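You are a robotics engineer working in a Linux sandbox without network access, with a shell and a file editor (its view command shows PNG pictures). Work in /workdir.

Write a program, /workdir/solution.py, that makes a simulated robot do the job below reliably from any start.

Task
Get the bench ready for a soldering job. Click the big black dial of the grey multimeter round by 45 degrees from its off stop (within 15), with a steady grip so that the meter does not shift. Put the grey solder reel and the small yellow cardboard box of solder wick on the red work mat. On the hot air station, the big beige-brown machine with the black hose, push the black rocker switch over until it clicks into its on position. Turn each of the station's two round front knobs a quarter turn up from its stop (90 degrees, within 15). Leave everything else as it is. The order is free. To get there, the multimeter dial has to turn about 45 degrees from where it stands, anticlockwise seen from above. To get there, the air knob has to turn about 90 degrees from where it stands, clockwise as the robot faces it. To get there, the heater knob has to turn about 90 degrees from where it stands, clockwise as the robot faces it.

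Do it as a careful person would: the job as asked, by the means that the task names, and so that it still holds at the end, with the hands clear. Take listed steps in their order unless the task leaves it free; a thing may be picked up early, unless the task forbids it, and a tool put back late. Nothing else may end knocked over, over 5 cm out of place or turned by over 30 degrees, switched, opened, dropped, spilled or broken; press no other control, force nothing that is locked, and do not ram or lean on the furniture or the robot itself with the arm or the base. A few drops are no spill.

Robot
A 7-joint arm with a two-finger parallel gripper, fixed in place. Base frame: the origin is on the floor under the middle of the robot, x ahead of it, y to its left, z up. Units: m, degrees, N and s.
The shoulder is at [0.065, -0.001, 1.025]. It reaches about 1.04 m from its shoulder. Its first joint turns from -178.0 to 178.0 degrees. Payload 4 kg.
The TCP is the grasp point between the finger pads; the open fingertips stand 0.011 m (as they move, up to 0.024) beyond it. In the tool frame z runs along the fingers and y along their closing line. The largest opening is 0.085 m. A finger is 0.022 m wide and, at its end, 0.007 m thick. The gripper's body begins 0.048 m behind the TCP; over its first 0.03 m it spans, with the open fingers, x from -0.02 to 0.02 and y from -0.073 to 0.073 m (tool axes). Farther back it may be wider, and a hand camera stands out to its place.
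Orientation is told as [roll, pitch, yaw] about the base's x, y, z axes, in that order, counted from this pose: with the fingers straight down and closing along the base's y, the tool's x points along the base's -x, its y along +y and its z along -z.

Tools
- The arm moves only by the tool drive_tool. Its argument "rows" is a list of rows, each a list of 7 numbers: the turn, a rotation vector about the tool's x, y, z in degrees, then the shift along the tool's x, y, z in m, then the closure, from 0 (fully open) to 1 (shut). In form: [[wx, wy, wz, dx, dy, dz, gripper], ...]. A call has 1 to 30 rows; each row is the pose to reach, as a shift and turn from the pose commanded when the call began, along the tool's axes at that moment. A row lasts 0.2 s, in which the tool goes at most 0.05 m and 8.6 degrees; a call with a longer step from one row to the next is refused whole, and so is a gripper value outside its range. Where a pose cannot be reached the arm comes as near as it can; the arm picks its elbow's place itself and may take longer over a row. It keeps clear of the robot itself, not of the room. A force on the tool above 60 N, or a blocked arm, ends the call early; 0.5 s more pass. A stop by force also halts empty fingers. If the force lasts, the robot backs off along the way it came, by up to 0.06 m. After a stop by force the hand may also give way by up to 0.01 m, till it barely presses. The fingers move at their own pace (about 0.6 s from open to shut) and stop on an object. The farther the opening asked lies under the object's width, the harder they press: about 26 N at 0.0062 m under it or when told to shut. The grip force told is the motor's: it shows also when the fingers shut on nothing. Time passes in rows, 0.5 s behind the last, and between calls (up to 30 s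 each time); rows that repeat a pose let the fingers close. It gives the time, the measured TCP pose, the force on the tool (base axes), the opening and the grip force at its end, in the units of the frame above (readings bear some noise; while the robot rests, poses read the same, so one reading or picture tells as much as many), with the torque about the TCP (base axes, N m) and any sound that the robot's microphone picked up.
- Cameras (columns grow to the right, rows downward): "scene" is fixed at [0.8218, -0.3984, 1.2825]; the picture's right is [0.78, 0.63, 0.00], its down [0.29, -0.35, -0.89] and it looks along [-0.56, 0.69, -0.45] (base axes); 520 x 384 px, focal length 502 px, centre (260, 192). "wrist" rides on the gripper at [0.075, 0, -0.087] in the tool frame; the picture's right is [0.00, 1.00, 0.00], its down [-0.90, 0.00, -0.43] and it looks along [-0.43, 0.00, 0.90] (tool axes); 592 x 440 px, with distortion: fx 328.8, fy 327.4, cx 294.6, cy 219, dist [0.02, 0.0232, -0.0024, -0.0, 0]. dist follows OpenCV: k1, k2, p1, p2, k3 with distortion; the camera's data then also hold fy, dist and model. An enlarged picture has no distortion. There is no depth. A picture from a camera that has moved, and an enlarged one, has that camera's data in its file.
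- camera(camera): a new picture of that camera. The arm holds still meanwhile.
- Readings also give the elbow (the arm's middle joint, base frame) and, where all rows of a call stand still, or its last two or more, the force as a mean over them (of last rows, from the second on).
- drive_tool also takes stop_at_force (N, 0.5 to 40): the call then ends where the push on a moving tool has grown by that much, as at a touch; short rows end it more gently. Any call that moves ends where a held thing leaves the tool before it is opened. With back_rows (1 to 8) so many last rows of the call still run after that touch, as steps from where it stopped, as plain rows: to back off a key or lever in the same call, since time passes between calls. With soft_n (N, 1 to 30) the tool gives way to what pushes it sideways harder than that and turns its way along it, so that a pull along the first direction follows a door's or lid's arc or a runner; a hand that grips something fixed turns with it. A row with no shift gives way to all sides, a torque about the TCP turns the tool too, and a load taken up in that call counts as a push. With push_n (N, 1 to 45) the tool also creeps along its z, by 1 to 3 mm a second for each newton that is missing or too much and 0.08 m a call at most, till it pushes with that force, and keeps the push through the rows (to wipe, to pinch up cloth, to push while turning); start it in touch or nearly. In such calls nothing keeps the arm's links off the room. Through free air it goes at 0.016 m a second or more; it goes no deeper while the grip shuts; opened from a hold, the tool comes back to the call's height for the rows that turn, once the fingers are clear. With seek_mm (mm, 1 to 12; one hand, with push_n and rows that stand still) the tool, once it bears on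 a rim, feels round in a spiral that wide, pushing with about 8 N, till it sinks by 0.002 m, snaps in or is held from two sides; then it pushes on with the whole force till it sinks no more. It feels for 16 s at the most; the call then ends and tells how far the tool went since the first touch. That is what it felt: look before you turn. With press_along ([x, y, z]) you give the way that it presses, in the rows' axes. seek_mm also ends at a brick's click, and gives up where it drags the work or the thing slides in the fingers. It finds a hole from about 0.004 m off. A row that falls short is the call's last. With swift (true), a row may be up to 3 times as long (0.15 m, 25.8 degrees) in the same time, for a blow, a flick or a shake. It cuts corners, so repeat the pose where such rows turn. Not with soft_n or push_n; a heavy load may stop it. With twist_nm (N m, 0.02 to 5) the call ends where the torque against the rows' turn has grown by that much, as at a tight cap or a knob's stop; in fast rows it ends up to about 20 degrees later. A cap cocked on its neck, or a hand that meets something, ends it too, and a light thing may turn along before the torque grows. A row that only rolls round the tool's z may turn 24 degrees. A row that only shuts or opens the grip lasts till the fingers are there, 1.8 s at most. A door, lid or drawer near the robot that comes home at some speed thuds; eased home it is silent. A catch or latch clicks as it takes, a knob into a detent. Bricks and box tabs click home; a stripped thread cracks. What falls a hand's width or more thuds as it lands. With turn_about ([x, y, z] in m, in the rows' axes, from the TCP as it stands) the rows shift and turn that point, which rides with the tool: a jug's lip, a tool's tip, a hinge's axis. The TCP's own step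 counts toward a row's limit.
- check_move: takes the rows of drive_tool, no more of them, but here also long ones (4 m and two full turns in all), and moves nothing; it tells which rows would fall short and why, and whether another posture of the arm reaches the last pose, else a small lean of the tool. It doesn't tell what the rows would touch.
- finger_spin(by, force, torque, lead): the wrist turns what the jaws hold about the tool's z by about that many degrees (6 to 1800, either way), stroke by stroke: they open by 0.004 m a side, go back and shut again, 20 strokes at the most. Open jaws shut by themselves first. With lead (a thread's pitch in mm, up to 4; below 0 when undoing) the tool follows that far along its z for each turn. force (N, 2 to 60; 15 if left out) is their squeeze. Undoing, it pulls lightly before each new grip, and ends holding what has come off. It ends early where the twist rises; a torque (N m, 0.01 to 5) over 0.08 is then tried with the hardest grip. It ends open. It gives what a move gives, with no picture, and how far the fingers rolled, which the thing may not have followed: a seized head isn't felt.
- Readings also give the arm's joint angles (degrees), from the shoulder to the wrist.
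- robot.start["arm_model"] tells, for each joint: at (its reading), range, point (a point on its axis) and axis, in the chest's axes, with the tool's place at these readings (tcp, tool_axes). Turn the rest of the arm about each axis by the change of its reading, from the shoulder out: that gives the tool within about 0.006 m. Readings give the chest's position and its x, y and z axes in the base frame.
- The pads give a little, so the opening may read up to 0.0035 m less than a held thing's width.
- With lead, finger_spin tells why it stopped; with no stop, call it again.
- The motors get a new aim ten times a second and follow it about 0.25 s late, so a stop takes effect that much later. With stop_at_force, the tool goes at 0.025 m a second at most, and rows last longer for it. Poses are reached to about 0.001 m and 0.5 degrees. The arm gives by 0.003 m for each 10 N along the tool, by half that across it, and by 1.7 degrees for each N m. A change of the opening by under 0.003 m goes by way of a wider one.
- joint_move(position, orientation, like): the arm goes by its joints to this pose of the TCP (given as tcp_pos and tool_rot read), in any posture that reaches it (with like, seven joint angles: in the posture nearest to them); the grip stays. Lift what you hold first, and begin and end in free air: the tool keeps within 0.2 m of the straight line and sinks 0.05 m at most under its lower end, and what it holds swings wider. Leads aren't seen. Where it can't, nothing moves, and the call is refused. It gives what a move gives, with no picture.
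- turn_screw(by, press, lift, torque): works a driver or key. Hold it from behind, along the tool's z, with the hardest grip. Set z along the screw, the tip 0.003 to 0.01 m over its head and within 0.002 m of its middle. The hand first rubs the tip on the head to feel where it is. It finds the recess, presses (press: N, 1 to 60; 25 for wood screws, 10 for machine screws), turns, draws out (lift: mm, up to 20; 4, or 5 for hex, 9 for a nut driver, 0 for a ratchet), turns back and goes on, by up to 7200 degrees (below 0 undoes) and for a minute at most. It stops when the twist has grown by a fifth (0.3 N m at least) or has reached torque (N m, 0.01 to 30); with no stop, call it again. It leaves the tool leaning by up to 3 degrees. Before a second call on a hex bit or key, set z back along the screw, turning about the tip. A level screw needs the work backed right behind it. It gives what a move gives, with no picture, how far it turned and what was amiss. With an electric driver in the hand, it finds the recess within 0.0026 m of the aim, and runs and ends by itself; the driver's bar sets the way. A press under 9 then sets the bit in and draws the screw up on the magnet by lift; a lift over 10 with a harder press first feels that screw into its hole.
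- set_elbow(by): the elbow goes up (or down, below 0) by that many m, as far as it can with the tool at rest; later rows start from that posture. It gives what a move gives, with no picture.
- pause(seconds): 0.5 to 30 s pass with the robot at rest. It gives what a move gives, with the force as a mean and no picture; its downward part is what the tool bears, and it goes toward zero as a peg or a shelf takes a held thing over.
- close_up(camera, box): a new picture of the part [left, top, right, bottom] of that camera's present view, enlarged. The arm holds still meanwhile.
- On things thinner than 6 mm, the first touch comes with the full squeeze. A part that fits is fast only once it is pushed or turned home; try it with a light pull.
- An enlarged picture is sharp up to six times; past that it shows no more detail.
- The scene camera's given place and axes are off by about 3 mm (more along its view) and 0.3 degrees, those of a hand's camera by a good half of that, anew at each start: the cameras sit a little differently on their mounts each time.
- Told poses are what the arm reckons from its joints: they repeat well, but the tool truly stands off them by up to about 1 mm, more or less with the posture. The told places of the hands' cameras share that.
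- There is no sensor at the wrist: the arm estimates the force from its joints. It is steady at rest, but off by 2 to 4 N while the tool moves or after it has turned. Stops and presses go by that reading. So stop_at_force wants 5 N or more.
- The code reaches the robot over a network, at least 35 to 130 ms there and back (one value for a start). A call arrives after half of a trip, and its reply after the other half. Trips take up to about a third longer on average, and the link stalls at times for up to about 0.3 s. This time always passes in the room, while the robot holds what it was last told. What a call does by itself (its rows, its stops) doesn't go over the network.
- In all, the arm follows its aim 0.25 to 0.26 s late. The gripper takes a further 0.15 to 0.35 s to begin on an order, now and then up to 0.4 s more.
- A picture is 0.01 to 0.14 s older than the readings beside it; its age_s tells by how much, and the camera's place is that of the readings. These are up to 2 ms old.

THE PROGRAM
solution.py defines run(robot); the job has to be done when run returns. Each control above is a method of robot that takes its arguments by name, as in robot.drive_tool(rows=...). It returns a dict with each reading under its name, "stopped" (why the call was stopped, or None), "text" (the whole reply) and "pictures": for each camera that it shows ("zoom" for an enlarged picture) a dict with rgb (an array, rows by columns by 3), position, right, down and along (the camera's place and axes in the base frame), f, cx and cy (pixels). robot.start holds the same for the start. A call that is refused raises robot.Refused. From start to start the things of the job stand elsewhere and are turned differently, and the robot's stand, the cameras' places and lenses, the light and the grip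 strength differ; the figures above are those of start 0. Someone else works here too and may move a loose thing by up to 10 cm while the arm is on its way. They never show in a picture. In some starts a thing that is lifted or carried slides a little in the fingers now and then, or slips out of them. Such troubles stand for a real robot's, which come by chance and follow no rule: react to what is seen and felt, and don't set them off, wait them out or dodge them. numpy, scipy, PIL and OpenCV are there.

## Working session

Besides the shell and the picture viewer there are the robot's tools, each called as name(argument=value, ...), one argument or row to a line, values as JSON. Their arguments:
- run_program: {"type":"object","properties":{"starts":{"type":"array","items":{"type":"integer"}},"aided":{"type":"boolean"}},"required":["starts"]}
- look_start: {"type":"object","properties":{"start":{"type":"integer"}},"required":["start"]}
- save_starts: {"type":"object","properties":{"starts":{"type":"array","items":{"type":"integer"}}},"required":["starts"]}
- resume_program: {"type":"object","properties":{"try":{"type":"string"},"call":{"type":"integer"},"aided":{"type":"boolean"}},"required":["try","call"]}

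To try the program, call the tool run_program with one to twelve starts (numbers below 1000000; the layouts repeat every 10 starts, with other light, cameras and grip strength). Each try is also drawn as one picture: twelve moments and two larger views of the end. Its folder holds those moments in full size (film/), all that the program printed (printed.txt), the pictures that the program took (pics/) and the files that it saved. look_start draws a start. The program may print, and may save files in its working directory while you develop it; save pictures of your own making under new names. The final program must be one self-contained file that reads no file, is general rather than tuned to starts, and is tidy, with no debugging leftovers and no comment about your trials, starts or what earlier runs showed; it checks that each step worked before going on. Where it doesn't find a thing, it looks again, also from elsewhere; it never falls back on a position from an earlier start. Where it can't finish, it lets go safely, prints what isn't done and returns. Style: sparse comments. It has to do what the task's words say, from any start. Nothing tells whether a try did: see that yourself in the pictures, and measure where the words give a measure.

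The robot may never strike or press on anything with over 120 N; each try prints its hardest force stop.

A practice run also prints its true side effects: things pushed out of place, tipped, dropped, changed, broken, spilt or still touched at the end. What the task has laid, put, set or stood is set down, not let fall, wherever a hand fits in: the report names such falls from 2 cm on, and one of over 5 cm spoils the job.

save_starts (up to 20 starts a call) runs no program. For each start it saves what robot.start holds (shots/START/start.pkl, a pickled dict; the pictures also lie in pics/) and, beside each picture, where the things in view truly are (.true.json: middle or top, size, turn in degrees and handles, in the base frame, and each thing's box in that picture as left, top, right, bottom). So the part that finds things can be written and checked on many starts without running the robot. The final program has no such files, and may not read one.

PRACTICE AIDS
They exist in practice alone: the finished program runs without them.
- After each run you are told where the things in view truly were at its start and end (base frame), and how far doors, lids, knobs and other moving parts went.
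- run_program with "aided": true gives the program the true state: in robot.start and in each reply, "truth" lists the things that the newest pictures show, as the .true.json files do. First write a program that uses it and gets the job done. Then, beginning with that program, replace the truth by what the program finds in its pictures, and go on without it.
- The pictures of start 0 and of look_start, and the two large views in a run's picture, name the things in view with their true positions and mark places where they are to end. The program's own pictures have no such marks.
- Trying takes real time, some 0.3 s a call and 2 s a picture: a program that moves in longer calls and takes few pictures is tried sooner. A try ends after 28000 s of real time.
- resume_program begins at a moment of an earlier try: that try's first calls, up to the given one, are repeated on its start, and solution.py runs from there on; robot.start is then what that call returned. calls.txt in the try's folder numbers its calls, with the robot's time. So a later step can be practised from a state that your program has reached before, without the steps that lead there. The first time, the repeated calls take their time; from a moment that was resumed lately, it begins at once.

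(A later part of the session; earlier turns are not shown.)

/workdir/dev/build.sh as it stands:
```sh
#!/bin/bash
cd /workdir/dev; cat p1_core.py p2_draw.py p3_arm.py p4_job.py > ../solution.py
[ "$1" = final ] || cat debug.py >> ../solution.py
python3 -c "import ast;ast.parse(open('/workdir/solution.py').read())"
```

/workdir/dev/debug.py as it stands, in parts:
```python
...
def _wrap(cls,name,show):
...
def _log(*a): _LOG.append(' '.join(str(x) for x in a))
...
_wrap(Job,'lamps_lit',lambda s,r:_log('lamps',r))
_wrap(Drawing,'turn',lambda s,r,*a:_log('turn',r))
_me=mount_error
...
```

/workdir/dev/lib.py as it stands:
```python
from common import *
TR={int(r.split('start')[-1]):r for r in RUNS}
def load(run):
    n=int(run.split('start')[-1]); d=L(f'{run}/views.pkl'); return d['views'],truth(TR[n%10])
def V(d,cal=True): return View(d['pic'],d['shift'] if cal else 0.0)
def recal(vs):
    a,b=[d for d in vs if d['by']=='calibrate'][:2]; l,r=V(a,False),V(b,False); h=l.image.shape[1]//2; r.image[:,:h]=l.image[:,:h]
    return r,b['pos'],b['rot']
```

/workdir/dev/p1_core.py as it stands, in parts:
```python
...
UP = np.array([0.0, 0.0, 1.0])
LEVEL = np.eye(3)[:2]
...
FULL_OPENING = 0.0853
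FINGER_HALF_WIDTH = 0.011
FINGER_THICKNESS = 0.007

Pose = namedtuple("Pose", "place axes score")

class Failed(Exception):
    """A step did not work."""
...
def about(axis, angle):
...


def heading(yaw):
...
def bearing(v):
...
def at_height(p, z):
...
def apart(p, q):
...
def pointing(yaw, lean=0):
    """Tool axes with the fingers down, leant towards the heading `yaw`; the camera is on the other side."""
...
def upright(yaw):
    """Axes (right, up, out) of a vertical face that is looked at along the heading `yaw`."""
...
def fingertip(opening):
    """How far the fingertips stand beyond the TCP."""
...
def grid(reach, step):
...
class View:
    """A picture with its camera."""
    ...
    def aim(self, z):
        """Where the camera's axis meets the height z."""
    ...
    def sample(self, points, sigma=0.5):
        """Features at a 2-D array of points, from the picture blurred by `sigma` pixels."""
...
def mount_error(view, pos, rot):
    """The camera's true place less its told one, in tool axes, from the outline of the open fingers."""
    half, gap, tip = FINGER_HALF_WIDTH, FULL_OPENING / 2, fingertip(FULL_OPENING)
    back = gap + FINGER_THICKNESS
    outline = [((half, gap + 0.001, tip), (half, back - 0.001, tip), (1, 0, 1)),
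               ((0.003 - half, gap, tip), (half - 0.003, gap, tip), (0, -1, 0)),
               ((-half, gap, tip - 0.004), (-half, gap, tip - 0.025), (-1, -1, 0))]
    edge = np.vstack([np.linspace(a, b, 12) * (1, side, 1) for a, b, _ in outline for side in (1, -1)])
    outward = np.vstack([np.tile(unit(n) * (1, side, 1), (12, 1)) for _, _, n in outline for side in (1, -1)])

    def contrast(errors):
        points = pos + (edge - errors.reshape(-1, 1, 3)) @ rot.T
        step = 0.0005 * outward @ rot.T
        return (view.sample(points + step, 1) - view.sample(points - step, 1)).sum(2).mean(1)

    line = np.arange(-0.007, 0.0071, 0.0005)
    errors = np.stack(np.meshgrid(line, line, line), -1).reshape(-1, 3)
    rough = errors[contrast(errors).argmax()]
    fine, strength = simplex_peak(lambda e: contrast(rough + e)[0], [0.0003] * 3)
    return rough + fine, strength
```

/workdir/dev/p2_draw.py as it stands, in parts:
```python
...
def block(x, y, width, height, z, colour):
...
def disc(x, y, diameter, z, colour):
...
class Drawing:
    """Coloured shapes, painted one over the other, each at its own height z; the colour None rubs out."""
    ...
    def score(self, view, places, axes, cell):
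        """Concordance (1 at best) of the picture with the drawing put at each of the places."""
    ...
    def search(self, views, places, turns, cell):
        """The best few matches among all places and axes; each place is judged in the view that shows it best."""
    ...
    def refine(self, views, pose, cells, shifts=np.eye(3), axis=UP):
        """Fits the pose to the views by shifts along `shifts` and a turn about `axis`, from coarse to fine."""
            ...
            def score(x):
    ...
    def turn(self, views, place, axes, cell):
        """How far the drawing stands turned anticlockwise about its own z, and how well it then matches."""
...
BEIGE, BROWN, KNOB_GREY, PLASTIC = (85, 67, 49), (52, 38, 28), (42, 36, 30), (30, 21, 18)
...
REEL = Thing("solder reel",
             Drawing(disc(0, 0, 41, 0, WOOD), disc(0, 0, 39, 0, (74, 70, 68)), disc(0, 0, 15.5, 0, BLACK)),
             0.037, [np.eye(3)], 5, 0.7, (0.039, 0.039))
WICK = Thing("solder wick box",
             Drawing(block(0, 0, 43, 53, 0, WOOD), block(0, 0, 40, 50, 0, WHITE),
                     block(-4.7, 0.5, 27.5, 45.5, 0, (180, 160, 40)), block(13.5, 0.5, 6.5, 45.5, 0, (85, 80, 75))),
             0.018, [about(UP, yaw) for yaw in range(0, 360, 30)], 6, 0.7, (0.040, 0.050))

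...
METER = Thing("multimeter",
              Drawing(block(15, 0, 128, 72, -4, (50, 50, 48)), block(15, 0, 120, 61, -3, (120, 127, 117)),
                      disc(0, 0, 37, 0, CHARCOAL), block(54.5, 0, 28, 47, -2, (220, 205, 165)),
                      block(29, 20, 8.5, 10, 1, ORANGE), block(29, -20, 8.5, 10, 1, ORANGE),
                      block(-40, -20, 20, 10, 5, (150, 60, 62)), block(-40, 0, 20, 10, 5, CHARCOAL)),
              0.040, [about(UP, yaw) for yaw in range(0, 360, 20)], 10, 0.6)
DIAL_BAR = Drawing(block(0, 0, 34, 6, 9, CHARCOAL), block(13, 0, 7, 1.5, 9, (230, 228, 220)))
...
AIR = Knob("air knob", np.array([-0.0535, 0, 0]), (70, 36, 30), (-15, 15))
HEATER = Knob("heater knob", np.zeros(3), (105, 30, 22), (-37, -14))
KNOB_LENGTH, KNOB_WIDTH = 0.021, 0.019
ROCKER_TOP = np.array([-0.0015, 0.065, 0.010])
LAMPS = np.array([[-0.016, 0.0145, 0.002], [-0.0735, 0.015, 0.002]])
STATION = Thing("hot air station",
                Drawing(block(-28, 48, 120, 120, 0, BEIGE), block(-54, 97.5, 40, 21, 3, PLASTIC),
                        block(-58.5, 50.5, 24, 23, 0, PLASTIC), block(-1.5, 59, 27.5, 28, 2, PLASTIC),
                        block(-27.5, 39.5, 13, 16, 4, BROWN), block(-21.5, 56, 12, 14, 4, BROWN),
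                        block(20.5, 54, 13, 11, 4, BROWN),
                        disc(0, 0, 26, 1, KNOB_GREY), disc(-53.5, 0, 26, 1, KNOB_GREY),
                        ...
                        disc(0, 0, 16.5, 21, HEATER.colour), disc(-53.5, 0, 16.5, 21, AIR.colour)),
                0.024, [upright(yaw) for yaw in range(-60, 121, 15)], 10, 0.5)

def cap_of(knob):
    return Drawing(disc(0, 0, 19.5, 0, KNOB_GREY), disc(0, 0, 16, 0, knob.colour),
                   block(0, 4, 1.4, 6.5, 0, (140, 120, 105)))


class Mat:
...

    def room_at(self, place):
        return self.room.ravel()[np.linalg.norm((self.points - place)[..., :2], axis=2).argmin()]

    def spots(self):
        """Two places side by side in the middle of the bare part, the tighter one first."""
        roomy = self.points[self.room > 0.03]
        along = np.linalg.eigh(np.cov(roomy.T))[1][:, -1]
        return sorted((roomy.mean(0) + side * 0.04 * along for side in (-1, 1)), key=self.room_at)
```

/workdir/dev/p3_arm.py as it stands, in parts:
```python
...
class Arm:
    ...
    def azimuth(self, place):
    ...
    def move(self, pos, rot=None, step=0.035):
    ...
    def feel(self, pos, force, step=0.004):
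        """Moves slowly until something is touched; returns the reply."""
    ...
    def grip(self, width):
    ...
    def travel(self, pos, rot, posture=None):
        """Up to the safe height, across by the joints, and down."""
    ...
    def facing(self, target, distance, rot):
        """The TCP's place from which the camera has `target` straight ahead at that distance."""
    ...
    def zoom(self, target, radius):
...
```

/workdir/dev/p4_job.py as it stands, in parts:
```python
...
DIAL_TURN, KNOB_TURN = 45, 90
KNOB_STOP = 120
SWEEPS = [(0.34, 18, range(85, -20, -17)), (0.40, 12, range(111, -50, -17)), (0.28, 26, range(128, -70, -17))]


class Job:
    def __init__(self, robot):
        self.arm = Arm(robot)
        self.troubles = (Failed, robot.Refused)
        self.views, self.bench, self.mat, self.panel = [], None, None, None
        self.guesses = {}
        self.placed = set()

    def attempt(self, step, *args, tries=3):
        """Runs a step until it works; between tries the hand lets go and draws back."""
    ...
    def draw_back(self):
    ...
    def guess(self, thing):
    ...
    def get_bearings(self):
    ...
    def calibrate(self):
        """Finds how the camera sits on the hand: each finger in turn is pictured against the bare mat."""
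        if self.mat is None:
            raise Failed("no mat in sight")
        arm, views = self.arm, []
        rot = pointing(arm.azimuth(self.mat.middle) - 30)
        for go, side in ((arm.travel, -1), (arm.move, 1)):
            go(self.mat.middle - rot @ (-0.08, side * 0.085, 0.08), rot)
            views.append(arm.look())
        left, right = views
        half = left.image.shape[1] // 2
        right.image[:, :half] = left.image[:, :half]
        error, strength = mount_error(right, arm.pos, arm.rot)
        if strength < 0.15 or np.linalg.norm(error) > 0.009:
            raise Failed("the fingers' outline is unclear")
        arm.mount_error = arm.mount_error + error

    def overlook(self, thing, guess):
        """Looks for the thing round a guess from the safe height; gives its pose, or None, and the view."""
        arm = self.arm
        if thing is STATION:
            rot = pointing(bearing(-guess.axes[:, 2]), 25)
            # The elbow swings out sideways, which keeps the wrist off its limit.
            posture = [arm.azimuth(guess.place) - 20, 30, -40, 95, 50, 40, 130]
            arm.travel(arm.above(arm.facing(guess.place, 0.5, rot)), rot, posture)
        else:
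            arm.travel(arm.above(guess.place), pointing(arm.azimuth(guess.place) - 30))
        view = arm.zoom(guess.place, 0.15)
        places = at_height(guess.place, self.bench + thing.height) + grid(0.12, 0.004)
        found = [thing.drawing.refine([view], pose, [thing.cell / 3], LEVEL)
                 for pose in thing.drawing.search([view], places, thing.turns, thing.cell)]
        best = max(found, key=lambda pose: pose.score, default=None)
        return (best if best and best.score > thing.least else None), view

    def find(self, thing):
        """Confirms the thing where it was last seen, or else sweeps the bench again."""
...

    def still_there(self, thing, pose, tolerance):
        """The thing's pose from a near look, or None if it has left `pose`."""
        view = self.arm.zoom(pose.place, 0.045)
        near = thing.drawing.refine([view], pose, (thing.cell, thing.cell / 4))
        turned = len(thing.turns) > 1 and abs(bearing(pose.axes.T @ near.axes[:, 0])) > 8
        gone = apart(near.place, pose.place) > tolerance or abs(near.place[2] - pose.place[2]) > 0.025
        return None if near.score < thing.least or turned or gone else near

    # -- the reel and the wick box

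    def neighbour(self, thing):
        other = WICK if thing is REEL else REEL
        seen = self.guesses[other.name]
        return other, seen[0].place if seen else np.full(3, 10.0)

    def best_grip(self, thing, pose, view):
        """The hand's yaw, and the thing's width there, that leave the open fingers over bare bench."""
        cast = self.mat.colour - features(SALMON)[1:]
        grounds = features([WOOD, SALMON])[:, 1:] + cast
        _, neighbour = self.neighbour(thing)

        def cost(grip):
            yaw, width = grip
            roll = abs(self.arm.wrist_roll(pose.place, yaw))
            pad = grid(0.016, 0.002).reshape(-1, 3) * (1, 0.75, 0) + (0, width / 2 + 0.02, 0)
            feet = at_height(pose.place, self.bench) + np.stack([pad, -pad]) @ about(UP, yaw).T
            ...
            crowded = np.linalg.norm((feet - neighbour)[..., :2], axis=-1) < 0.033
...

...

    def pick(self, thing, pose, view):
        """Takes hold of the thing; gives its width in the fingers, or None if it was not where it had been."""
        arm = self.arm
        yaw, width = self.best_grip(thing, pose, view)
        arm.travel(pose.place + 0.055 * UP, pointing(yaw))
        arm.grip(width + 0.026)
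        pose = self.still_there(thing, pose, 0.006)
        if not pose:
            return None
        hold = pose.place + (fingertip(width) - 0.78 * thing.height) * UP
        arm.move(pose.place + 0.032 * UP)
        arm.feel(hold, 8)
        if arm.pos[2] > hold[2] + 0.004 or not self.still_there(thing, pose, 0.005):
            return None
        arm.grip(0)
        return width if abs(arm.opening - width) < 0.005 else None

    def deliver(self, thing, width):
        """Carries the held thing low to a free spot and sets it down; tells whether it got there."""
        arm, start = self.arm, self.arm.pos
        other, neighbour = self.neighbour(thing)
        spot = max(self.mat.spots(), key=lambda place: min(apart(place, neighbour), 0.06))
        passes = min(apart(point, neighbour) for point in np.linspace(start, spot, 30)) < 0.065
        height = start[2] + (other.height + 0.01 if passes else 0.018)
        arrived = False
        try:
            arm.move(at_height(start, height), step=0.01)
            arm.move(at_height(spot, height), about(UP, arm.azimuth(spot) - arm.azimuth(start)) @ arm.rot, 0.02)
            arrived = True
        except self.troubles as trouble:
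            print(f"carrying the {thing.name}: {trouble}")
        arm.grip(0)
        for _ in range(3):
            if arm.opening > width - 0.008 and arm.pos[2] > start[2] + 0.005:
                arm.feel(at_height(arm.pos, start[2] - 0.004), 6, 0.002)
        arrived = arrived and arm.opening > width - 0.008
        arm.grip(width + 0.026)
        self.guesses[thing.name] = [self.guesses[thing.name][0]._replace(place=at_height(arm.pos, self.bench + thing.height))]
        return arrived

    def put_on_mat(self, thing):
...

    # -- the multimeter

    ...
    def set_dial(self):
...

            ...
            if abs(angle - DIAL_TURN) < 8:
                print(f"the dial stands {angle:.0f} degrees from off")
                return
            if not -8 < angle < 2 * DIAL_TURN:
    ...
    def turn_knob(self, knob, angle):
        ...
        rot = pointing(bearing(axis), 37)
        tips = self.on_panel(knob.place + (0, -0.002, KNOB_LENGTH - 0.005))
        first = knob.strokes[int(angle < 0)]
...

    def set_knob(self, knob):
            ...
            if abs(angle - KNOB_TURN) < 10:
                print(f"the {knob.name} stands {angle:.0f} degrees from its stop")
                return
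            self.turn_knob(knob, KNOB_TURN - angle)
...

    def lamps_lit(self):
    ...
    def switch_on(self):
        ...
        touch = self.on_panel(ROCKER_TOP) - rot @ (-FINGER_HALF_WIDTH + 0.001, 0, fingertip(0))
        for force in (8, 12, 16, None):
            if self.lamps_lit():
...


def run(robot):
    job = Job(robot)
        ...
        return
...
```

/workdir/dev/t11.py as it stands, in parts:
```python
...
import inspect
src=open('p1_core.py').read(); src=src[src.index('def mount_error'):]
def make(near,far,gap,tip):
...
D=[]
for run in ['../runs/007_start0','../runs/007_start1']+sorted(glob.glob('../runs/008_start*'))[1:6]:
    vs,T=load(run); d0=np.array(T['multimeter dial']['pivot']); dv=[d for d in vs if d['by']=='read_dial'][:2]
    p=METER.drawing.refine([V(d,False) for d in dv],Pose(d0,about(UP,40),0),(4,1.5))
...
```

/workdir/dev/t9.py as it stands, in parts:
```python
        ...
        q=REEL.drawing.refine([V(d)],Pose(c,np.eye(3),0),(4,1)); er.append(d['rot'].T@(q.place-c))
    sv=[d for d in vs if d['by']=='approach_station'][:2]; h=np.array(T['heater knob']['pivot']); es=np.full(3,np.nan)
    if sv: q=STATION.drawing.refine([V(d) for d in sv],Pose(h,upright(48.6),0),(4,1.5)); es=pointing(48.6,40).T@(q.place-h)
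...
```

```bash
cd /workdir/dev && python3 - <<'E'
s=open('p1_core.py').read()
s=s.replace('''    half, gap, tip = FINGER_HALF_WIDTH, FULL_OPENING / 2, fingertip(FULL_OPENING)
    back = gap + FINGER_THICKNESS
''','''    half, gap, back, tip = PAD_OUTLINE
''').replace('''FINGER_HALF_WIDTH = 0.011
FINGER_THICKNESS = 0.007
''','''FINGER_HALF_WIDTH = 0.011
# An open finger's rounded end as it shows in pictures: half its width, its inner and outer y, and its z.
PAD_OUTLINE = 0.0093, 0.042, 0.049, 0.0108
''')
open('p1_core.py','w').write(s)
E
cat > t12.py <<'E'
from lib import *
runs=['../runs/007_start0','../runs/007_start1']+sorted(glob.glob('../runs/008_start*')); X=[]; P=[]
for run in runs:
    vs,T=load(run); e,s=mount_error(*recal(vs)); W=lambda d:View(d['pic'],d['rot']@e)
    d0=np.array(T['multimeter dial']['pivot']); dv=[d for d in vs if d['by']=='read_dial'][:2]
    p=METER.drawing.refine([W(d) for d in dv],Pose(d0,about(UP,40),0),(4,1.5))
    if '008_start1' not in run: X.append(dv[0]['rot'].T@(p.place-d0))
    sv=[W(d) for d in vs if d['by']=='approach_station'][:2]
    if sv: P.append((sv,np.array(T['heater knob']['pivot'])))
print('dial',np.round(np.mean(X,0)*1000,1),np.round(np.std(X,0)*1000,1))
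Q=upright(48.6); shapes=[list(s) for s in STATION.drawing.shapes]
def fit(D): return [D.refine(sv,Pose(h,Q,0),(3,1.5)) for sv,h in P]
def report(F): print(np.round([[*((f.place-h)@Q*1000),bearing(-f.axes[:,2]),f.score*100] for f,(sv,h) in zip(F,P)],1).tolist(),flush=True)
def total(shapes,F):
    D=Drawing(*[tuple(s) for s in shapes]); return np.mean([D.score(v,f.place,f.axes,1.5)[0] for f,(sv,h) in zip(F,P) for v in sv])
F=fit(STATION.drawing); report(F)
F=[f._replace(axes=Q) for f in F]
for it in range(4):
    if it==0:
        m=np.mean([f.place-h for f,(sv,h) in zip(F,P)],0); F=[f._replace(place=f.place-m) for f in F]
    best=total(shapes,F)
    for i,s in enumerate(shapes):
        if i==0 or s[5] is None: continue
        for ks in ([0],[1],[4],[2],[3]) if s[6]==12 else ([0],[1],[4],[2,3]):
            for step in (.5,-.5):
                for _ in range(6):
                    for k in ks: s[k]+=step
                    t=total(shapes,F)
                    if t>best: best=t
                    else:
                        for k in ks: s[k]-=step
                        break
    F=fit(Drawing(*[tuple(s) for s in shapes])); report(F)
    m=np.mean([f.place-h for f,(sv,h) in zip(F,P)],0); F=[f._replace(place=f.place-m,axes=Q) for f in F]
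for s in shapes: print(s[:5])
E
python3 t12.py
```

```text
dial [ 0.8  0.4 -0.6] [0.8 1.  0.8]
[[-0.8, -2.8, -1.7, 50.5, 75.5], [0.9, -0.9, -3.3, 50.3, 72.4], [-1.0, -3.1, -2.8, 50.2, 74.7], [-1.7, -0.7, -1.7, 50.6, 74.9], [0.1, -0.9, -2.3, 50.3, 76.4]]
[[-0.4, -1.3, 0.1, 49.4, 77.8], [1.2, 0.6, -1.6, 49.0, 74.6], [-0.5, -1.4, -1.1, 49.2, 76.8], [-1.5, 0.6, -0.3, 49.5, 77.5], [0.3, 0.4, -1.0, 49.6, 78.6]]
[[-0.5, -1.2, 0.3, 49.2, 78.4], [1.2, 0.6, -1.5, 49.1, 75.2], [-0.6, -1.3, -0.9, 49.1, 77.5], [-1.4, 0.8, 0.2, 49.2, 78.2], [0.3, 0.5, -0.8, 49.4, 79.2]]
[[-0.4, -1.3, 0.1, 49.3, 78.7], [1.2, 0.7, -1.4, 48.9, 75.6], [-0.6, -1.5, -1.2, 49.3, 77.8], [-1.4, 0.8, 0.2, 49.2, 78.5], [0.4, 0.4, -0.9, 49.2, 79.6]]
[[-0.4, -1.3, 0.1, 49.6, 78.9], [1.2, 0.6, -1.6, 48.9, 75.8], [-0.5, -1.4, -1.1, 49.3, 78.0], [-1.3, 0.8, 0.0, 49.4, 78.7], [0.4, 0.5, -0.7, 49.2, 79.7]]
[-28, 48, 120, 120, 0]
[-54.5, 95.5, 40.5, 20.5, 2.0]
[-58.5, 49.0, 24.5, 23.5, 0.0]
[-2.0, 57.5, 30.5, 28.0, 0.5]
[-27.5, 39.0, 17.0, 22.0, 0.5]
[-23.0, 53.5, 12.0, 16.5, 2.0]
[19.5, 52.0, 13.0, 12.0, 1.5]
[-8.0, 0.5, 34.5, 34.5, 11.0]
[-53.5, -1.5, 28.5, 28.5, 1.5]
[0, -9, 44, 16, 0]
[-53.5, -9, 44, 16, 0]
[0.5, 2.0, 20.5, 20.5, 19.5]
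[-53.0, 2.0, 16.0, 16.0, 18.0]
[0.0, 0.0, 15.5, 15.5, 19.5]
[-53.0, -0.5, 14.0, 14.0, 18.5]
```

```bash
cd /workdir/dev && python3 - <<'E'
s=open('p2_draw.py').read()
a=s.index('                Drawing(block(-28, 48'); b=s.index('                0.024, [upright')
s=s[:a]+'''                Drawing(block(-28, 47, 120, 120, 0, BEIGE), block(-54.5, 96, 40, 21, 2, PLASTIC),
                        block(-58.5, 49.5, 24.5, 23.5, 0, PLASTIC), block(-2, 58, 29, 28, 0.5, PLASTIC),
                        block(-27.5, 39, 15, 19, 1, BROWN), block(-22.5, 54, 12, 15, 2, BROWN),
                        block(19.5, 52.5, 13, 12, 1.5, BROWN),
                        disc(0, -0.5, 27, 1, KNOB_GREY), disc(-53.5, -0.5, 27, 1, KNOB_GREY),
                        block(0, -9, 44, 16, 0, None), block(-53.5, -9, 44, 16, 0, None),
                        disc(0, 0.5, 19, 19, KNOB_GREY), disc(-53.5, 0.5, 19, 19, KNOB_GREY),
                        disc(0, 0, 16, 19, HEATER.colour), disc(-53.5, 0, 16, 19, AIR.colour)),
'''+s[b:]
s=s.replace("KNOB_LENGTH, KNOB_WIDTH = 0.021, 0.019","KNOB_LENGTH, KNOB_WIDTH = 0.019, 0.019").replace("ROCKER_TOP = np.array([-0.0015, 0.065, 0.010])","ROCKER_TOP = np.array([-0.0015, 0.067, 0.010])")
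open('p2_draw.py','w').write(s)
E
cat > t13.py <<'E'
from lib import *
runs=['../runs/007_start0']+sorted(glob.glob('../runs/008_start*'))[1:]
for run in runs:
    vs,T=load(run); e,s=mount_error(*recal(vs)); W=lambda d:View(d['pic'],d['rot']@e)
    sv=[W(d) for d in vs if d['by']=='approach_station'][:2]; h=np.array(T['heater knob']['pivot']); Q=upright(48.6)
    if sv:
        f=STATION.drawing.refine(sv,Pose(h+.003,Q,0),(8,4,1.5))
        ks=[(d['thing'][:3],KNOB_STOP-cap_of(k).turn([W(d)],f.place+f.axes@(k.place+KNOB_LENGTH*UP),f.axes,.5)[0]) for d in vs if d['by']=='read_knob' for k in (AIR,HEATER) if k.name==d['thing']]
        print(run[-7:],np.round([*((f.place-h)@Q*1000),bearing(-f.axes[:,2]),f.score*100],1),ks)
    ov={}
    for d in vs:
        if d['by']=='overlook': ov.setdefault(d['thing'],d)
    out=[]
    for th,tp in ((REEL,None),(WICK,None),(METER,T['multimeter dial']['pivot']),(STATION,h)):
        sc=[]
        for n,d in ov.items():
            v=W(d); z=.761+th.height; pl=v.aim(z)+grid(.2,.005)
            sc+=[th.drawing.refine([v],p,[th.cell/3],LEVEL) for p in th.drawing.search([v],pl,th.turns,th.cell)[:2]]
        sc.sort(key=lambda p:-p.score); out.append(th.name[:11]+' '+' '.join(f'{p.score:.2f}' for p in sc[:5]))
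    print('   ',*out,sep=' | ',flush=True)
E
python3 t13.py
```

```text
_start0 [-0.4 -1.7  0.2 49.3 77.7] [('air', -5), ('air', 90), ('hea', -9), ('hea', 75), ('hea', 93)]
    | solder reel 0.90 0.54 0.50 0.47 0.46 | solder wick 0.96 0.93 0.93 0.90 0.42 | multimeter 0.84 0.52 0.51 0.41 0.41 | hot air sta 0.82 0.50 0.39 0.32 0.30
_start2 [-0.5 -1.7 -0.6 49.1 76.5] [('air', -5), ('air', 87), ('hea', -8), ('hea', 93)]
    | solder reel 0.85 0.57 0.48 0.46 0.45 | solder wick 0.94 0.90 0.86 0.40 0.40 | multimeter 0.83 0.51 0.44 0.44 0.41 | hot air sta 0.81 0.45 0.43 0.37 0.32
    | solder reel 0.91 0.58 0.50 0.48 0.46 | solder wick 0.94 0.85 0.40 0.39 0.39 | multimeter 0.85 0.52 0.50 0.42 0.34 | hot air sta 0.82 0.37 0.32 0.30 0.28
    | solder reel 0.87 0.82 0.57 0.51 0.46 | solder wick 0.97 0.93 0.54 0.41 0.40 | multimeter 0.84 0.51 0.45 0.42 0.35 | hot air sta 0.81 0.37 0.36 0.33 0.33
_start5 [-1.4  0.4  0.3 49.5 77.3] [('air', -7), ('air', 86), ('hea', -10), ('hea', 93)]
    | solder reel 0.87 0.53 0.52 0.52 0.47 | solder wick 0.95 0.91 0.52 0.41 0.38 | multimeter 0.84 0.50 0.45 0.40 0.31 | hot air sta 0.84 0.37 0.28 0.28 0.28
_start6 [ 0.4  0.2 -0.2 49.1 78.6] [('air', -6), ('air', 87), ('hea', -8), ('hea', 93)]
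    | solder reel 0.89 0.50 0.48 0.47 0.46 | solder wick 0.94 0.90 0.53 0.41 0.41 | multimeter 0.84 0.50 0.44 0.44 0.42 | hot air sta 0.84 0.40 0.37 0.33 0.33
```

```bash
cd /workdir/dev && python3 - <<'E'
s=open('p2_draw.py').read()
s=s.replace("block(0, 4, 1.4, 6.5, 0, (140, 120, 105))","block(0, 4, 1.4, 6.5, 1.2, (140, 120, 105))")
s=s.replace("range(0, 360, 30)], 6, 0.7, (0.040, 0.050))","range(0, 360, 30)], 6, 0.65, (0.040, 0.050))").replace("range(0, 360, 20)], 10, 0.6)","range(0, 360, 20)], 10, 0.62)").replace("range(-60, 121, 15)], 10, 0.5)","range(-60, 121, 15)], 10, 0.6)")
s=s.replace('''    def room_at(self, place):''','''    def surrounds(self, view, place):
        """Whether the view shows the mat's colour on every side of a thing that stands at `place`."""
        ring = [[at_height(place, self.middle[2]) + radius * heading(yaw) for radius in np.arange(0.026, 0.047, 0.002)]
                for yaw in range(0, 360, 15)]
        alike = np.linalg.norm(view.sample(np.array(ring))[..., 1:] - self.colour, axis=2) < 0.2
        return alike.any(1).mean() > 0.8

    def room_at(self, place):''')
s=s.replace('''        """Two places side by side in the middle of the bare part, the tighter one first."""''','''        """Two places side by side in the middle of the bare part."""''')
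s=s.replace("return sorted((roomy.mean(0) + side * 0.04 * along for side in (-1, 1)), key=self.room_at)","return [roomy.mean(0) + side * 0.04 * along for side in (-1, 1)]")
open('p2_draw.py','w').write(s)

s=open('p4_job.py').read()
s=s.replace('''        arm.mount_error = arm.mount_error + error
''','''        arm.mount_error = arm.mount_error + error

    def feel_bench(self):
        """Takes the bench's height from a light touch on the mat."""
        if self.mat is None:
            raise Failed("no mat in sight")
        arm, touch = self.arm, self.mat.middle + fingertip(FULL_OPENING) * UP
        arm.move(at_height(touch, arm.pos[2]))
        arm.move(touch + 0.02 * UP)
        reply = arm.feel(touch - 0.025 * UP, 6, 0.002)
        height = arm.pos[2] - fingertip(FULL_OPENING) - MAT_THICKNESS
        arm.move(touch + 0.06 * UP)
        if not reply["stopped"] or height > self.bench + 0.008:
            raise Failed("the mat is not felt where it is seen")
        self.bench = height
''')
s=s.replace('''            # The elbow swings out sideways, which keeps the wrist off its limit.
            posture = [arm.azimuth(guess.place) - 20, 30, -40, 95, 50, 40, 130]''','''            # With the elbow out to the right, the wrist keeps off its limit and the arm off the robot's stand.
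            posture = [arm.azimuth(guess.place) - 55, 30, -70, 105, 70, 55, 120]''')
s=s.replace("arm.facing(guess.place, 0.5, rot)","arm.facing(guess.place, 0.44, rot)")
a=s.index('    def still_there('); b=s.index('    # -- the reel and')
s=s[:a]+'''    def still_there(self, thing, pose, tolerance):
        """The thing's pose from a near look, or None if it has left `pose`. Glare may wash its colours out."""
        view = self.arm.zoom(pose.place, 0.045)
        near = thing.drawing.refine([view], pose, (thing.cell / 2, thing.cell / 4), LEVEL)
        turned = len(thing.turns) > 1 and abs(bearing(pose.axes.T @ near.axes[:, 0])) > 8
        return None if near.score < 0.35 or turned or apart(near.place, pose.place) > tolerance else near

'''+s[b:]
a=s.index('    def neighbour('); b=s.index('    def best_grip(')
s=s[:a]+'''    def place_of(self, thing):
        seen = self.guesses[thing.name]
        return seen[0].place if seen else np.full(3, 10.0)

'''+s[b:]
s=s.replace("        _, neighbour = self.neighbour(thing)\n","        neighbour = self.place_of(OTHER[thing.name])\n")
a=s.index('    def pick('); b=s.index('    # -- the multimeter')
s=s[:a]+'''    def pick(self, thing, pose, view):
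        """Takes hold of the thing, looking at it on the way; gives its width between the fingers."""
        arm = self.arm
        yaw, width = self.best_grip(thing, pose, view)
        arm.travel(pose.place + 0.055 * UP, pointing(yaw))
        arm.grip(width + 0.026)
        pose = self.still_there(thing, pose, 0.006)
        if pose:
            hold = pose.place + (fingertip(width) - GRIP_DEPTH * thing.height) * UP
            arm.move(pose.place + 0.032 * UP)
            arm.feel(hold, 8)
            if arm.pos[2] > hold[2] + 0.004:
                raise Failed(f"the fingers do not get down round the {thing.name}")
        if not pose or not self.still_there(thing, pose, 0.005):
            raise Failed(f"the {thing.name} is no longer where it was seen")
        arm.grip(0)
        if abs(arm.opening - width) > 0.005:
            raise Failed(f"the {thing.name} is not in the fingers")
        return width

    def deliver(self, thing, width):
        """Carries the held thing to a free spot on the mat and sets it down by touch."""
        arm, start, other = self.arm, self.arm.pos, OTHER[thing.name]
        neighbour = self.place_of(other)
        spot = max(self.mat.spots(), key=lambda place: apart(place, neighbour))
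        # High enough that the thing cannot drag however far it slides in the fingers, and no higher.
        height = start[2] + GRIP_DEPTH * thing.height + 0.014
        if min(apart(point, neighbour) for point in np.linspace(start, spot, 20)[2:]) < 0.058:
            height += other.height - 0.008
        try:
            arm.move(at_height(start, height), step=0.01)
            arm.move(at_height(spot, height), about(UP, arm.azimuth(spot) - arm.azimuth(start)) @ arm.rot, 0.015)
        finally:
            self.guesses[thing.name] = [self.guesses[thing.name][0]._replace(place=arm.pos)]
            arm.grip(0)
            for _ in range(3):
                if arm.opening > width / 2 and arm.pos[2] > start[2] + 0.005:
                    arm.feel(at_height(arm.pos, start[2] - 0.004), 6, 0.002)
            held = arm.opening > width / 2
            arm.grip(width + 0.026)
        if not held:
            raise Failed(f"the {thing.name} has slipped out")
        arm.move(arm.pos + 0.06 * UP, step=0.015)
        arm.grip(FULL_OPENING)

    def put_on_mat(self, thing):
        pose, view = self.find(thing)
        if thing.name not in self.set_down or not self.mat.surrounds(view, pose.place):
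            self.set_down.discard(thing.name)
            self.deliver(thing, self.pick(thing, pose, view))
            self.set_down.add(thing.name)
            pose, view = self.find(thing)
            if not self.mat.surrounds(view, pose.place):
                self.get_bearings()
                raise Failed(f"the {thing.name} does not lie on the mat")

    def fill_mat(self):
        """Brings both things to the mat, the nearer first so that none is carried over the other; gives those left."""
        left, tries = [REEL, WICK], dict.fromkeys(OTHER, 0)
        for thing in left:
            if self.mat and not self.set_down:
                self.attempt(self.find, thing, tries=1)
        while self.mat and (open_things := [thing for thing in left if tries[thing.name] < 6]):
            thing = min(open_things, key=lambda thing: apart(self.place_of(thing), self.mat.middle))
            tries[thing.name] += 1
            if self.attempt(self.put_on_mat, thing, tries=1):
                left = [other for other in left if other is not thing]
        return [f"{thing.name} on the mat" for thing in left]

'''+s[b:]
s=s.replace("self.placed = set()","self.set_down = set()")
s=s.replace("KNOB_STOP = 120\n","KNOB_STOP = 120\nGRIP_DEPTH = 0.78\nMAT_THICKNESS = 0.002\nOTHER = {REEL.name: WICK, WICK.name: REEL}\n")
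s=s.replace("(0, -0.002, KNOB_LENGTH - 0.005)","(0, -0.002, KNOB_LENGTH - 0.0035)")
a=s.index("        for force in (8, 12, 16, None):"); b=s.index('def run(')
s=s[:a]+'''        for force, higher in ((8, 0), (12, 0.003), (14, -0.003)):
            if self.lamps_lit():
                return
            aim = touch + higher * UP
            arm.move(aim - 0.04 * inward, rot)
            arm.grip(0)
            arm.move(aim - 0.01 * inward, rot, 0.01)
            arm.feel(aim + 0.008 * inward, force, 0.001)
            arm.move(aim - 0.04 * inward, rot, 0.01)
        if not self.lamps_lit():
            raise Failed("the station's lamps stay dark")


def run(robot):
    job = Job(robot)
    if not job.attempt(job.get_bearings):
        print("NOT DONE: anything; the bench could not be surveyed")
        return
    job.attempt(job.calibrate, tries=2)
    job.attempt(job.feel_bench, tries=2)
    job.fill_mat()
    steps = {"multimeter dial": (job.set_dial,), "air knob": (job.set_knob, AIR),
             "heater knob": (job.set_knob, HEATER), "power switch": (job.switch_on,)}
    missing = [name for name, step in steps.items() if not job.attempt(*step)]
    job.draw_back()
    # The loose things may have been moved meanwhile.
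    missing += job.fill_mat()
    job.draw_back()
    print("NOT DONE: " + ", ".join(missing) if missing else "all done")
'''
s=s.replace('''                print(f"the dial stands {angle:.0f} degrees from off")\n''','').replace('''                print(f"the {knob.name} stands {angle:.0f} degrees from its stop")\n''','')
open('p4_job.py','w').write(s)
s=open('debug.py').read()
s=s.replace("_wrap(Drawing,'turn'","_wrap(Job,'feel_bench',lambda s,r:_log('bench',s.bench))\n_wrap(Mat,'surrounds',lambda s,r,*a:_log('surrounds',r))\n_wrap(Drawing,'turn'")
open('debug.py','w').write(s)
E
./build.sh
```

```text
(no output)
```

run_program(
  starts=[1,2,3,4,6],
)

```text
start 1: the program ran to its end; ended at 354 s after 168 calls; force stops 0; side effects: none; picture: runs/010_start1/film.png
truly, at the start (base frame, m): multimeter dial middle [0.683, 0.011, 0.801], turned to 0.0 degrees (shut 0.0, open 225.0); solder reel middle [0.347, 0.452, 0.778], turned -48.0 degrees; red work mat top [0.502, 0.206, 0.762], turned -45.0 degrees; yellow solder wick box middle [0.321, 0.361, 0.769], turned 9.0 degrees; hot air station power switch middle [0.549, 0.551, 0.843], turned to -11.0 degrees (shut -11.0, open 11.0); air knob middle [0.508, 0.582, 0.784], turned to 0.0 degrees (shut 0.0, open 240.0); heater knob middle [0.549, 0.547, 0.784], turned to 0.0 degrees (shut 0.0, open 240.0)
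truly, at the end (base frame, m): multimeter dial middle [0.682, 0.012, 0.801], turned to 45.0 degrees (shut 0.0, open 225.0); solder reel middle [0.47, 0.257, 0.78], turned -73.0 degrees; red work mat top [0.502, 0.206, 0.762], turned -45.0 degrees; yellow solder wick box middle [0.506, 0.184, 0.771], turned -23.0 degrees; hot air station power switch middle [0.55, 0.55, 0.844], turned to 11.0 degrees (shut -11.0, open 11.0); air knob middle [0.509, 0.582, 0.784], turned to 90.2 degrees (shut 0.0, open 240.0); heater knob middle [0.549, 0.547, 0.784], turned to 91.0 degrees (shut 0.0, open 240.0); dark blue phone middle [0.738, 0.185, 0.903], turned -75.0 degrees; blue-grey rag middle [0.606, 0.177, 0.775], its own corners [[0.539, 0.227, 0.775], [0.623, 0.102, 0.778], [0.682, 0.127, 0.769], [0.575, 0.259, 0.77]], 86% lying open; red rubber work mat middle [0.533, 0.23, 0.761], turned -45.0 degrees; looped white cable middle [0.628, 0.196, 0.771]; white phone battery middle [0.624, 0.291, 0.782], turned -119.0 degrees; flux tin middle [0.647, 0.2, 0.768], turned -45.0 degrees; glue tube cap middle [0.607, 0.062, 0.772], turned -126.0 degrees; screen glue tube middle [0.646, 0.116, 0.771], turned -126.0 degrees; red hook probe middle [0.577, 0.339, 0.768], turned -55.0 degrees
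truly, parts that move: multimeter dial turns from 0 (shut) to 225 (open) degrees: 0 at the start, 0 to 45 on the way, 45 at the end; hot air station power switch turns from -11 (shut) to 11 (open) degrees: -11 at the start, -11 to 11 on the way, 11 at the end; air knob turns from 0 (shut) to 240 (open) degrees: 0 at the start, 0 to 90.3 on the way, 90.2 at the end; heater knob turns from 0 (shut) to 240 (open) degrees: 0 at the start, 0 to 91 on the way, 91 at the end; multimeter hold button slides from 0 (shut) to 2 (open) mm: -0 at the start, -0 to -0 on the way, -0 at the end; battery connector turns from 0 (shut) to 70 (open) degrees: 40 at the start, 40 to 40 on the way, 40 at the end; multimeter light button slides from 0 (shut) to 2 (open) mm: -0 at the start, -0 to -0 on the way, -0 at the end; left mouse button turns from 0 (shut) to 1 (open) degrees: -0 at the start, -0 to -0 on the way, -0 at the end
all done

start 2: the program ran to its end; ended at 351 s after 218 calls; force stops 0; side effects: none; picture: runs/010_start2/film.png
truly, at the start (base frame, m): multimeter dial middle [0.612, 0.011, 0.801], turned to 0.0 degrees (shut 0.0, open 225.0); solder reel middle [0.27, 0.365, 0.778], turned 12.0 degrees; red work mat top [0.432, 0.206, 0.762], turned -45.0 degrees; yellow solder wick box middle [0.208, 0.39, 0.769], turned -37.0 degrees; hot air station power switch middle [0.479, 0.551, 0.843], turned to -11.0 degrees (shut -11.0, open 11.0); air knob middle [0.438, 0.582, 0.784], turned to 0.0 degrees (shut 0.0, open 240.0); heater knob middle [0.478, 0.547, 0.784], turned to 0.0 degrees (shut 0.0, open 240.0)
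truly, at the end (base frame, m): multimeter dial middle [0.611, 0.012, 0.801], turned to 45.0 degrees (shut 0.0, open 225.0); solder reel middle [0.441, 0.185, 0.78], turned -2.0 degrees; red work mat top [0.432, 0.206, 0.762], turned -45.0 degrees; yellow solder wick box middle [0.405, 0.257, 0.771], turned -70.0 degrees; hot air station power switch middle [0.479, 0.55, 0.844], turned to 11.0 degrees (shut -11.0, open 11.0); air knob middle [0.438, 0.582, 0.784], turned to 92.8 degrees (shut 0.0, open 240.0); heater knob middle [0.478, 0.547, 0.784], turned to 91.6 degrees (shut 0.0, open 240.0); dark blue phone middle [0.668, 0.185, 0.903], turned -75.0 degrees; blue-grey rag middle [0.535, 0.177, 0.775], its own corners [[0.469, 0.227, 0.774], [0.552, 0.102, 0.778], [0.611, 0.126, 0.769], [0.504, 0.259, 0.77]], 86% lying open; red rubber work mat middle [0.462, 0.229, 0.761], turned -45.0 degrees; looped white cable middle [0.557, 0.196, 0.771]; white phone battery middle [0.553, 0.291, 0.782], turned -119.0 degrees; flux tin middle [0.576, 0.2, 0.768], turned -45.0 degrees; glue tube cap middle [0.536, 0.062, 0.772], turned -126.0 degrees; screen glue tube middle [0.575, 0.116, 0.771], turned -126.0 degrees; phone stand middle [0.671, 0.186, 0.835], turned -75.0 degrees
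truly, parts that move: multimeter dial turns from 0 (shut) to 225 (open) degrees: 0 at the start, 0 to 45 on the way, 45 at the end; hot air station power switch turns from -11 (shut) to 11 (open) degrees: -11 at the start, -11 to 11 on the way, 11 at the end; air knob turns from 0 (shut) to 240 (open) degrees: 0 at the start, 0 to 92.8 on the way, 92.8 at the end; heater knob turns from 0 (shut) to 240 (open) degrees: 0 at the start, 0 to 91.6 on the way, 91.6 at the end; multimeter hold button slides from 0 (shut) to 2 (open) mm: -0 at the start, -0 to -0 on the way, -0 at the end; multimeter light button slides from 0 (shut) to 2 (open) mm: -0 at the start, -0 to -0 on the way, -0 at the end; left mouse button turns from 0 (shut) to 1 (open) degrees: -0 at the start, -0 to -0 on the way, -0 at the end; mouse wheel turns from 0 (shut) to 360 (open) degrees: 0 at the start, 0 to 0 on the way, 0 at the end
put_on_mat: a move fell short (stopped in row 12: the held thing left the tool; the commanded pose is now the measured one)
set_knob: the heater knob cannot be read
set_knob: the heater knob cannot be read
set_knob: the heater knob cannot be read
NOT DONE: heater knob

start 3: the program ran to its end; ended at 312 s after 169 calls; force stops 0; side effects: none; picture: runs/010_start3/film.png
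truly, at the start (base frame, m): multimeter dial middle [0.612, -0.059, 0.801], turned to 0.0 degrees (shut 0.0, open 225.0); solder reel middle [0.266, 0.253, 0.778], turned 91.0 degrees; red work mat top [0.432, 0.136, 0.762], turned -45.0 degrees; yellow solder wick box middle [0.179, 0.339, 0.769], turned 18.0 degrees; hot air station power switch middle [0.479, 0.48, 0.843], turned to -11.0 degrees (shut -11.0, open 11.0); air knob middle [0.438, 0.511, 0.784], turned to 0.0 degrees (shut 0.0, open 240.0); heater knob middle [0.478, 0.476, 0.784], turned to 0.0 degrees (shut 0.0, open 240.0); dark blue phone middle [0.668, 0.114, 0.903], turned -75.0 degrees; red rubber work mat middle [0.462, 0.159, 0.761], turned -45.0 degrees; white phone battery middle [0.553, 0.221, 0.782], turned -119.0 degrees; blue-grey rag middle [0.535, 0.107, 0.775], its own corners [[0.469, 0.157, 0.774], [0.552, 0.031, 0.778], [0.611, 0.056, 0.769], [0.504, 0.188, 0.77]], 86% lying open; red hook probe middle [0.506, 0.268, 0.768], turned -55.0 degrees; battery connector middle [0.579, 0.261, 0.788], turned to 40.0 degrees (shut 0.0, open 70.0); looped white cable middle [0.557, 0.125, 0.771]; flux tin middle [0.576, 0.129, 0.768], turned -45.0 degrees; red tape liner middle [0.481, 0.318, 0.762], turned -114.0 degrees
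truly, at the end (base frame, m): multimeter dial middle [0.613, -0.06, 0.801], turned to 44.9 degrees (shut 0.0, open 225.0); solder reel middle [0.435, 0.116, 0.78], turned 57.0 degrees; red work mat top [0.432, 0.136, 0.762], turned -45.0 degrees; yellow solder wick box middle [0.397, 0.189, 0.771], turned -24.0 degrees; hot air station power switch middle [0.479, 0.48, 0.844], turned to 11.0 degrees (shut -11.0, open 11.0); air knob middle [0.438, 0.511, 0.784], turned to 90.1 degrees (shut 0.0, open 240.0); heater knob middle [0.478, 0.476, 0.784], turned to 89.0 degrees (shut 0.0, open 240.0); dark blue phone middle [0.668, 0.114, 0.903], turned -75.0 degrees; blue-grey rag middle [0.535, 0.107, 0.775], its own corners [[0.469, 0.157, 0.775], [0.552, 0.031, 0.778], [0.611, 0.056, 0.769], [0.504, 0.188, 0.77]], 86% lying open; red rubber work mat middle [0.462, 0.159, 0.761], turned -45.0 degrees; looped white cable middle [0.557, 0.125, 0.771]; white phone battery middle [0.553, 0.221, 0.782], turned -119.0 degrees; flux tin middle [0.576, 0.129, 0.768], turned -45.0 degrees; glue tube cap middle [0.537, -0.009, 0.772], turned -126.0 degrees; screen glue tube middle [0.575, 0.045, 0.771], turned -126.0 degrees; red hook probe middle [0.506, 0.268, 0.768], turned -55.0 degrees
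truly, parts that move: multimeter dial turns from 0 (shut) to 225 (open) degrees: 0 at the start, 0 to 44.9 on the way, 44.9 at the end; hot air station power switch turns from -11 (shut) to 11 (open) degrees: -11 at the start, -11 to 11 on the way, 11 at the end; air knob turns from 0 (shut) to 240 (open) degrees: 0 at the start, 0 to 90.1 on the way, 90.1 at the end; heater knob turns from 0 (shut) to 240 (open) degrees: 0 at the start, 0 to 89 on the way, 89 at the end; battery connector turns from 0 (shut) to 70 (open) degrees: 40 at the start, 40 to 40 on the way, 40 at the end; multimeter hold button slides from 0 (shut) to 2 (open) mm: -0 at the start, -0 to -0 on the way, -0 at the end; multimeter light button slides from 0 (shut) to 2 (open) mm: -0 at the start, -0 to -0 on the way, -0 at the end; left mouse button turns from 0 (shut) to 1 (open) degrees: -0 at the start, -0 to -0 on the way, -0 at the end
all done

start 4: the program ran to its end; ended at 289 s after 169 calls; force stops 0; side effects: none; picture: runs/010_start4/film.png
truly, at the start (base frame, m): multimeter dial middle [0.612, -0.059, 0.801], turned to 0.0 degrees (shut 0.0, open 225.0); solder reel middle [0.261, 0.33, 0.778], turned -129.0 degrees; red work mat top [0.432, 0.136, 0.762], turned -45.0 degrees; yellow solder wick box middle [0.317, 0.273, 0.769], turned -36.0 degrees; hot air station power switch middle [0.479, 0.48, 0.843], turned to -11.0 degrees (shut -11.0, open 11.0); air knob middle [0.438, 0.511, 0.784], turned to 0.0 degrees (shut 0.0, open 240.0); heater knob middle [0.478, 0.476, 0.784], turned to 0.0 degrees (shut 0.0, open 240.0); black spares box middle [0.372, 0.395, 0.768], turned -85.0 degrees; black USB plug middle [0.324, 0.413, 0.765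], turned 100.0 degrees; amber screw box middle [0.527, 0.516, 0.905], turned -23.0 degrees; steel shim middle [0.311, 0.406, 0.761], turned -44.0 degrees; heat tape roll middle [0.344, 0.43, 0.766], turned -45.0 degrees; hot air gun middle [0.34, 0.601, 0.885], turned -131.0 degrees; thin blue wire middle [0.456, 0.381, 0.773]; old grey cable middle [0.291, 0.443, 0.763]; red spares box middle [0.438, 0.419, 0.769], turned -97.0 degrees
truly, at the end (base frame, m): multimeter dial middle [0.61, -0.058, 0.801], turned to 45.1 degrees (shut 0.0, open 225.0); solder reel middle [0.402, 0.185, 0.78], turned -160.0 degrees; red work mat top [0.432, 0.136, 0.762], turned -45.0 degrees; yellow solder wick box middle [0.435, 0.113, 0.771], turned -66.0 degrees; hot air station power switch middle [0.479, 0.48, 0.844], turned to 11.0 degrees (shut -11.0, open 11.0); air knob middle [0.438, 0.511, 0.784], turned to 91.7 degrees (shut 0.0, open 240.0); heater knob middle [0.478, 0.476, 0.784], turned to 92.1 degrees (shut 0.0, open 240.0); dark blue phone middle [0.668, 0.114, 0.903], turned -75.0 degrees; blue-grey rag middle [0.535, 0.107, 0.775], its own corners [[0.469, 0.157, 0.774], [0.552, 0.031, 0.778], [0.611, 0.056, 0.769], [0.504, 0.188, 0.77]], 86% lying open; red rubber work mat middle [0.462, 0.159, 0.761], turned -45.0 degrees; looped white cable middle [0.557, 0.125, 0.771]; white phone battery middle [0.553, 0.221, 0.782], turned -119.0 degrees; flux tin middle [0.576, 0.129, 0.768], turned -45.0 degrees; glue tube cap middle [0.537, -0.009, 0.772], turned -126.0 degrees; screen glue tube middle [0.575, 0.045, 0.771], turned -126.0 degrees; red hook probe middle [0.506, 0.268, 0.768], turned -55.0 degrees
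truly, parts that move: multimeter dial turns from 0 (shut) to 225 (open) degrees: 0 at the start, 0 to 45.1 on the way, 45.1 at the end; hot air station power switch turns from -11 (shut) to 11 (open) degrees: -11 at the start, -11 to 11 on the way, 11 at the end; air knob turns from 0 (shut) to 240 (open) degrees: 0 at the start, 0 to 91.7 on the way, 91.7 at the end; heater knob turns from 0 (shut) to 240 (open) degrees: 0 at the start, 0 to 92.2 on the way, 92.1 at the end; multimeter hold button slides from 0 (shut) to 2 (open) mm: -0 at the start, -0 to -0 on the way, -0 at the end; multimeter light button slides from 0 (shut) to 2 (open) mm: -0 at the start, -0 to -0 on the way, -0 at the end; battery connector turns from 0 (shut) to 70 (open) degrees: 40 at the start, 40 to 40 on the way, 40 at the end; left mouse button turns from 0 (shut) to 1 (open) degrees: -0 at the start, -0 to -0 on the way, -0 at the end
all done

start 6: the program ran to its end; ended at 304 s after 178 calls; force stops 0; side effects: none; picture: runs/010_start6/film.png
truly, at the start (base frame, m): multimeter dial middle [0.577, 0.046, 0.801], turned to 0.0 degrees (shut 0.0, open 225.0); solder reel middle [0.3, 0.426, 0.778], turned 38.0 degrees; red work mat top [0.396, 0.242, 0.762], turned -45.0 degrees; yellow solder wick box middle [0.219, 0.403, 0.769], turned -21.0 degrees; hot air station power switch middle [0.444, 0.586, 0.843], turned to -11.0 degrees (shut -11.0, open 11.0); air knob middle [0.403, 0.617, 0.784], turned to 0.0 degrees (shut 0.0, open 240.0); heater knob middle [0.443, 0.582, 0.784], turned to 0.0 degrees (shut 0.0, open 240.0); black spares box middle [0.337, 0.501, 0.768], turned -85.0 degrees; black USB plug middle [0.288, 0.519, 0.765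], turned 100.0 degrees; steel shim middle [0.276, 0.512, 0.761], turned -44.0 degrees; heat tape roll middle [0.309, 0.536, 0.766], turned -45.0 degrees; old grey cable middle [0.255, 0.549, 0.763]; thin blue wire middle [0.421, 0.487, 0.773]; cut-off black phone plug middle [0.26, 0.561, 0.763], turned -28.0 degrees; red tape liner middle [0.446, 0.424, 0.762], turned -115.0 degrees; red spares box middle [0.403, 0.525, 0.769], turned -97.0 degrees
truly, at the end (base frame, m): multimeter dial middle [0.577, 0.046, 0.801], turned to 45.2 degrees (shut 0.0, open 225.0); solder reel middle [0.401, 0.22, 0.78], turned 24.0 degrees; red work mat top [0.396, 0.242, 0.762], turned -45.0 degrees; yellow solder wick box middle [0.364, 0.291, 0.771], turned -45.0 degrees; hot air station power switch middle [0.444, 0.586, 0.844], turned to 11.0 degrees (shut -11.0, open 11.0); air knob middle [0.403, 0.617, 0.784], turned to 91.6 degrees (shut 0.0, open 240.0); heater knob middle [0.443, 0.582, 0.784], turned to 90.4 degrees (shut 0.0, open 240.0); dark blue phone middle [0.632, 0.22, 0.903], turned -75.0 degrees; blue-grey rag middle [0.5, 0.213, 0.775], its own corners [[0.433, 0.263, 0.775], [0.517, 0.137, 0.778], [0.576, 0.162, 0.769], [0.469, 0.294, 0.77]], 86% lying open; red rubber work mat middle [0.427, 0.265, 0.761], turned -45.0 degrees; looped white cable middle [0.522, 0.231, 0.771]; white phone battery middle [0.518, 0.326, 0.782], turned -119.0 degrees; flux tin middle [0.541, 0.235, 0.768], turned -45.0 degrees; glue tube cap middle [0.501, 0.097, 0.772], turned -126.0 degrees; screen glue tube middle [0.54, 0.151, 0.771], turned -126.0 degrees; phone stand middle [0.636, 0.221, 0.835], turned -75.0 degrees
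truly, parts that move: multimeter dial turns from 0 (shut) to 225 (open) degrees: 0 at the start, 0 to 45.2 on the way, 45.2 at the end; hot air station power switch turns from -11 (shut) to 11 (open) degrees: -11 at the start, -11 to 11 on the way, 11 at the end; air knob turns from 0 (shut) to 240 (open) degrees: 0 at the start, 0 to 91.6 on the way, 91.6 at the end; heater knob turns from 0 (shut) to 240 (open) degrees: 0 at the start, 0 to 90.5 on the way, 90.4 at the end; multimeter hold button slides from 0 (shut) to 2 (open) mm: -0 at the start, -0 to -0 on the way, -0 at the end; multimeter light button slides from 0 (shut) to 2 (open) mm: -0 at the start, -0 to -0 on the way, -0 at the end; left mouse button turns from 0 (shut) to 1 (open) degrees: -0 at the start, -0 to -0 on the way, -0 at the end; right mouse button turns from 0 (shut) to 1 (open) degrees: -0 at the start, -0 to -0 on the way, -0 at the end
put_on_mat: the solder reel is no longer where it was seen
all done
```

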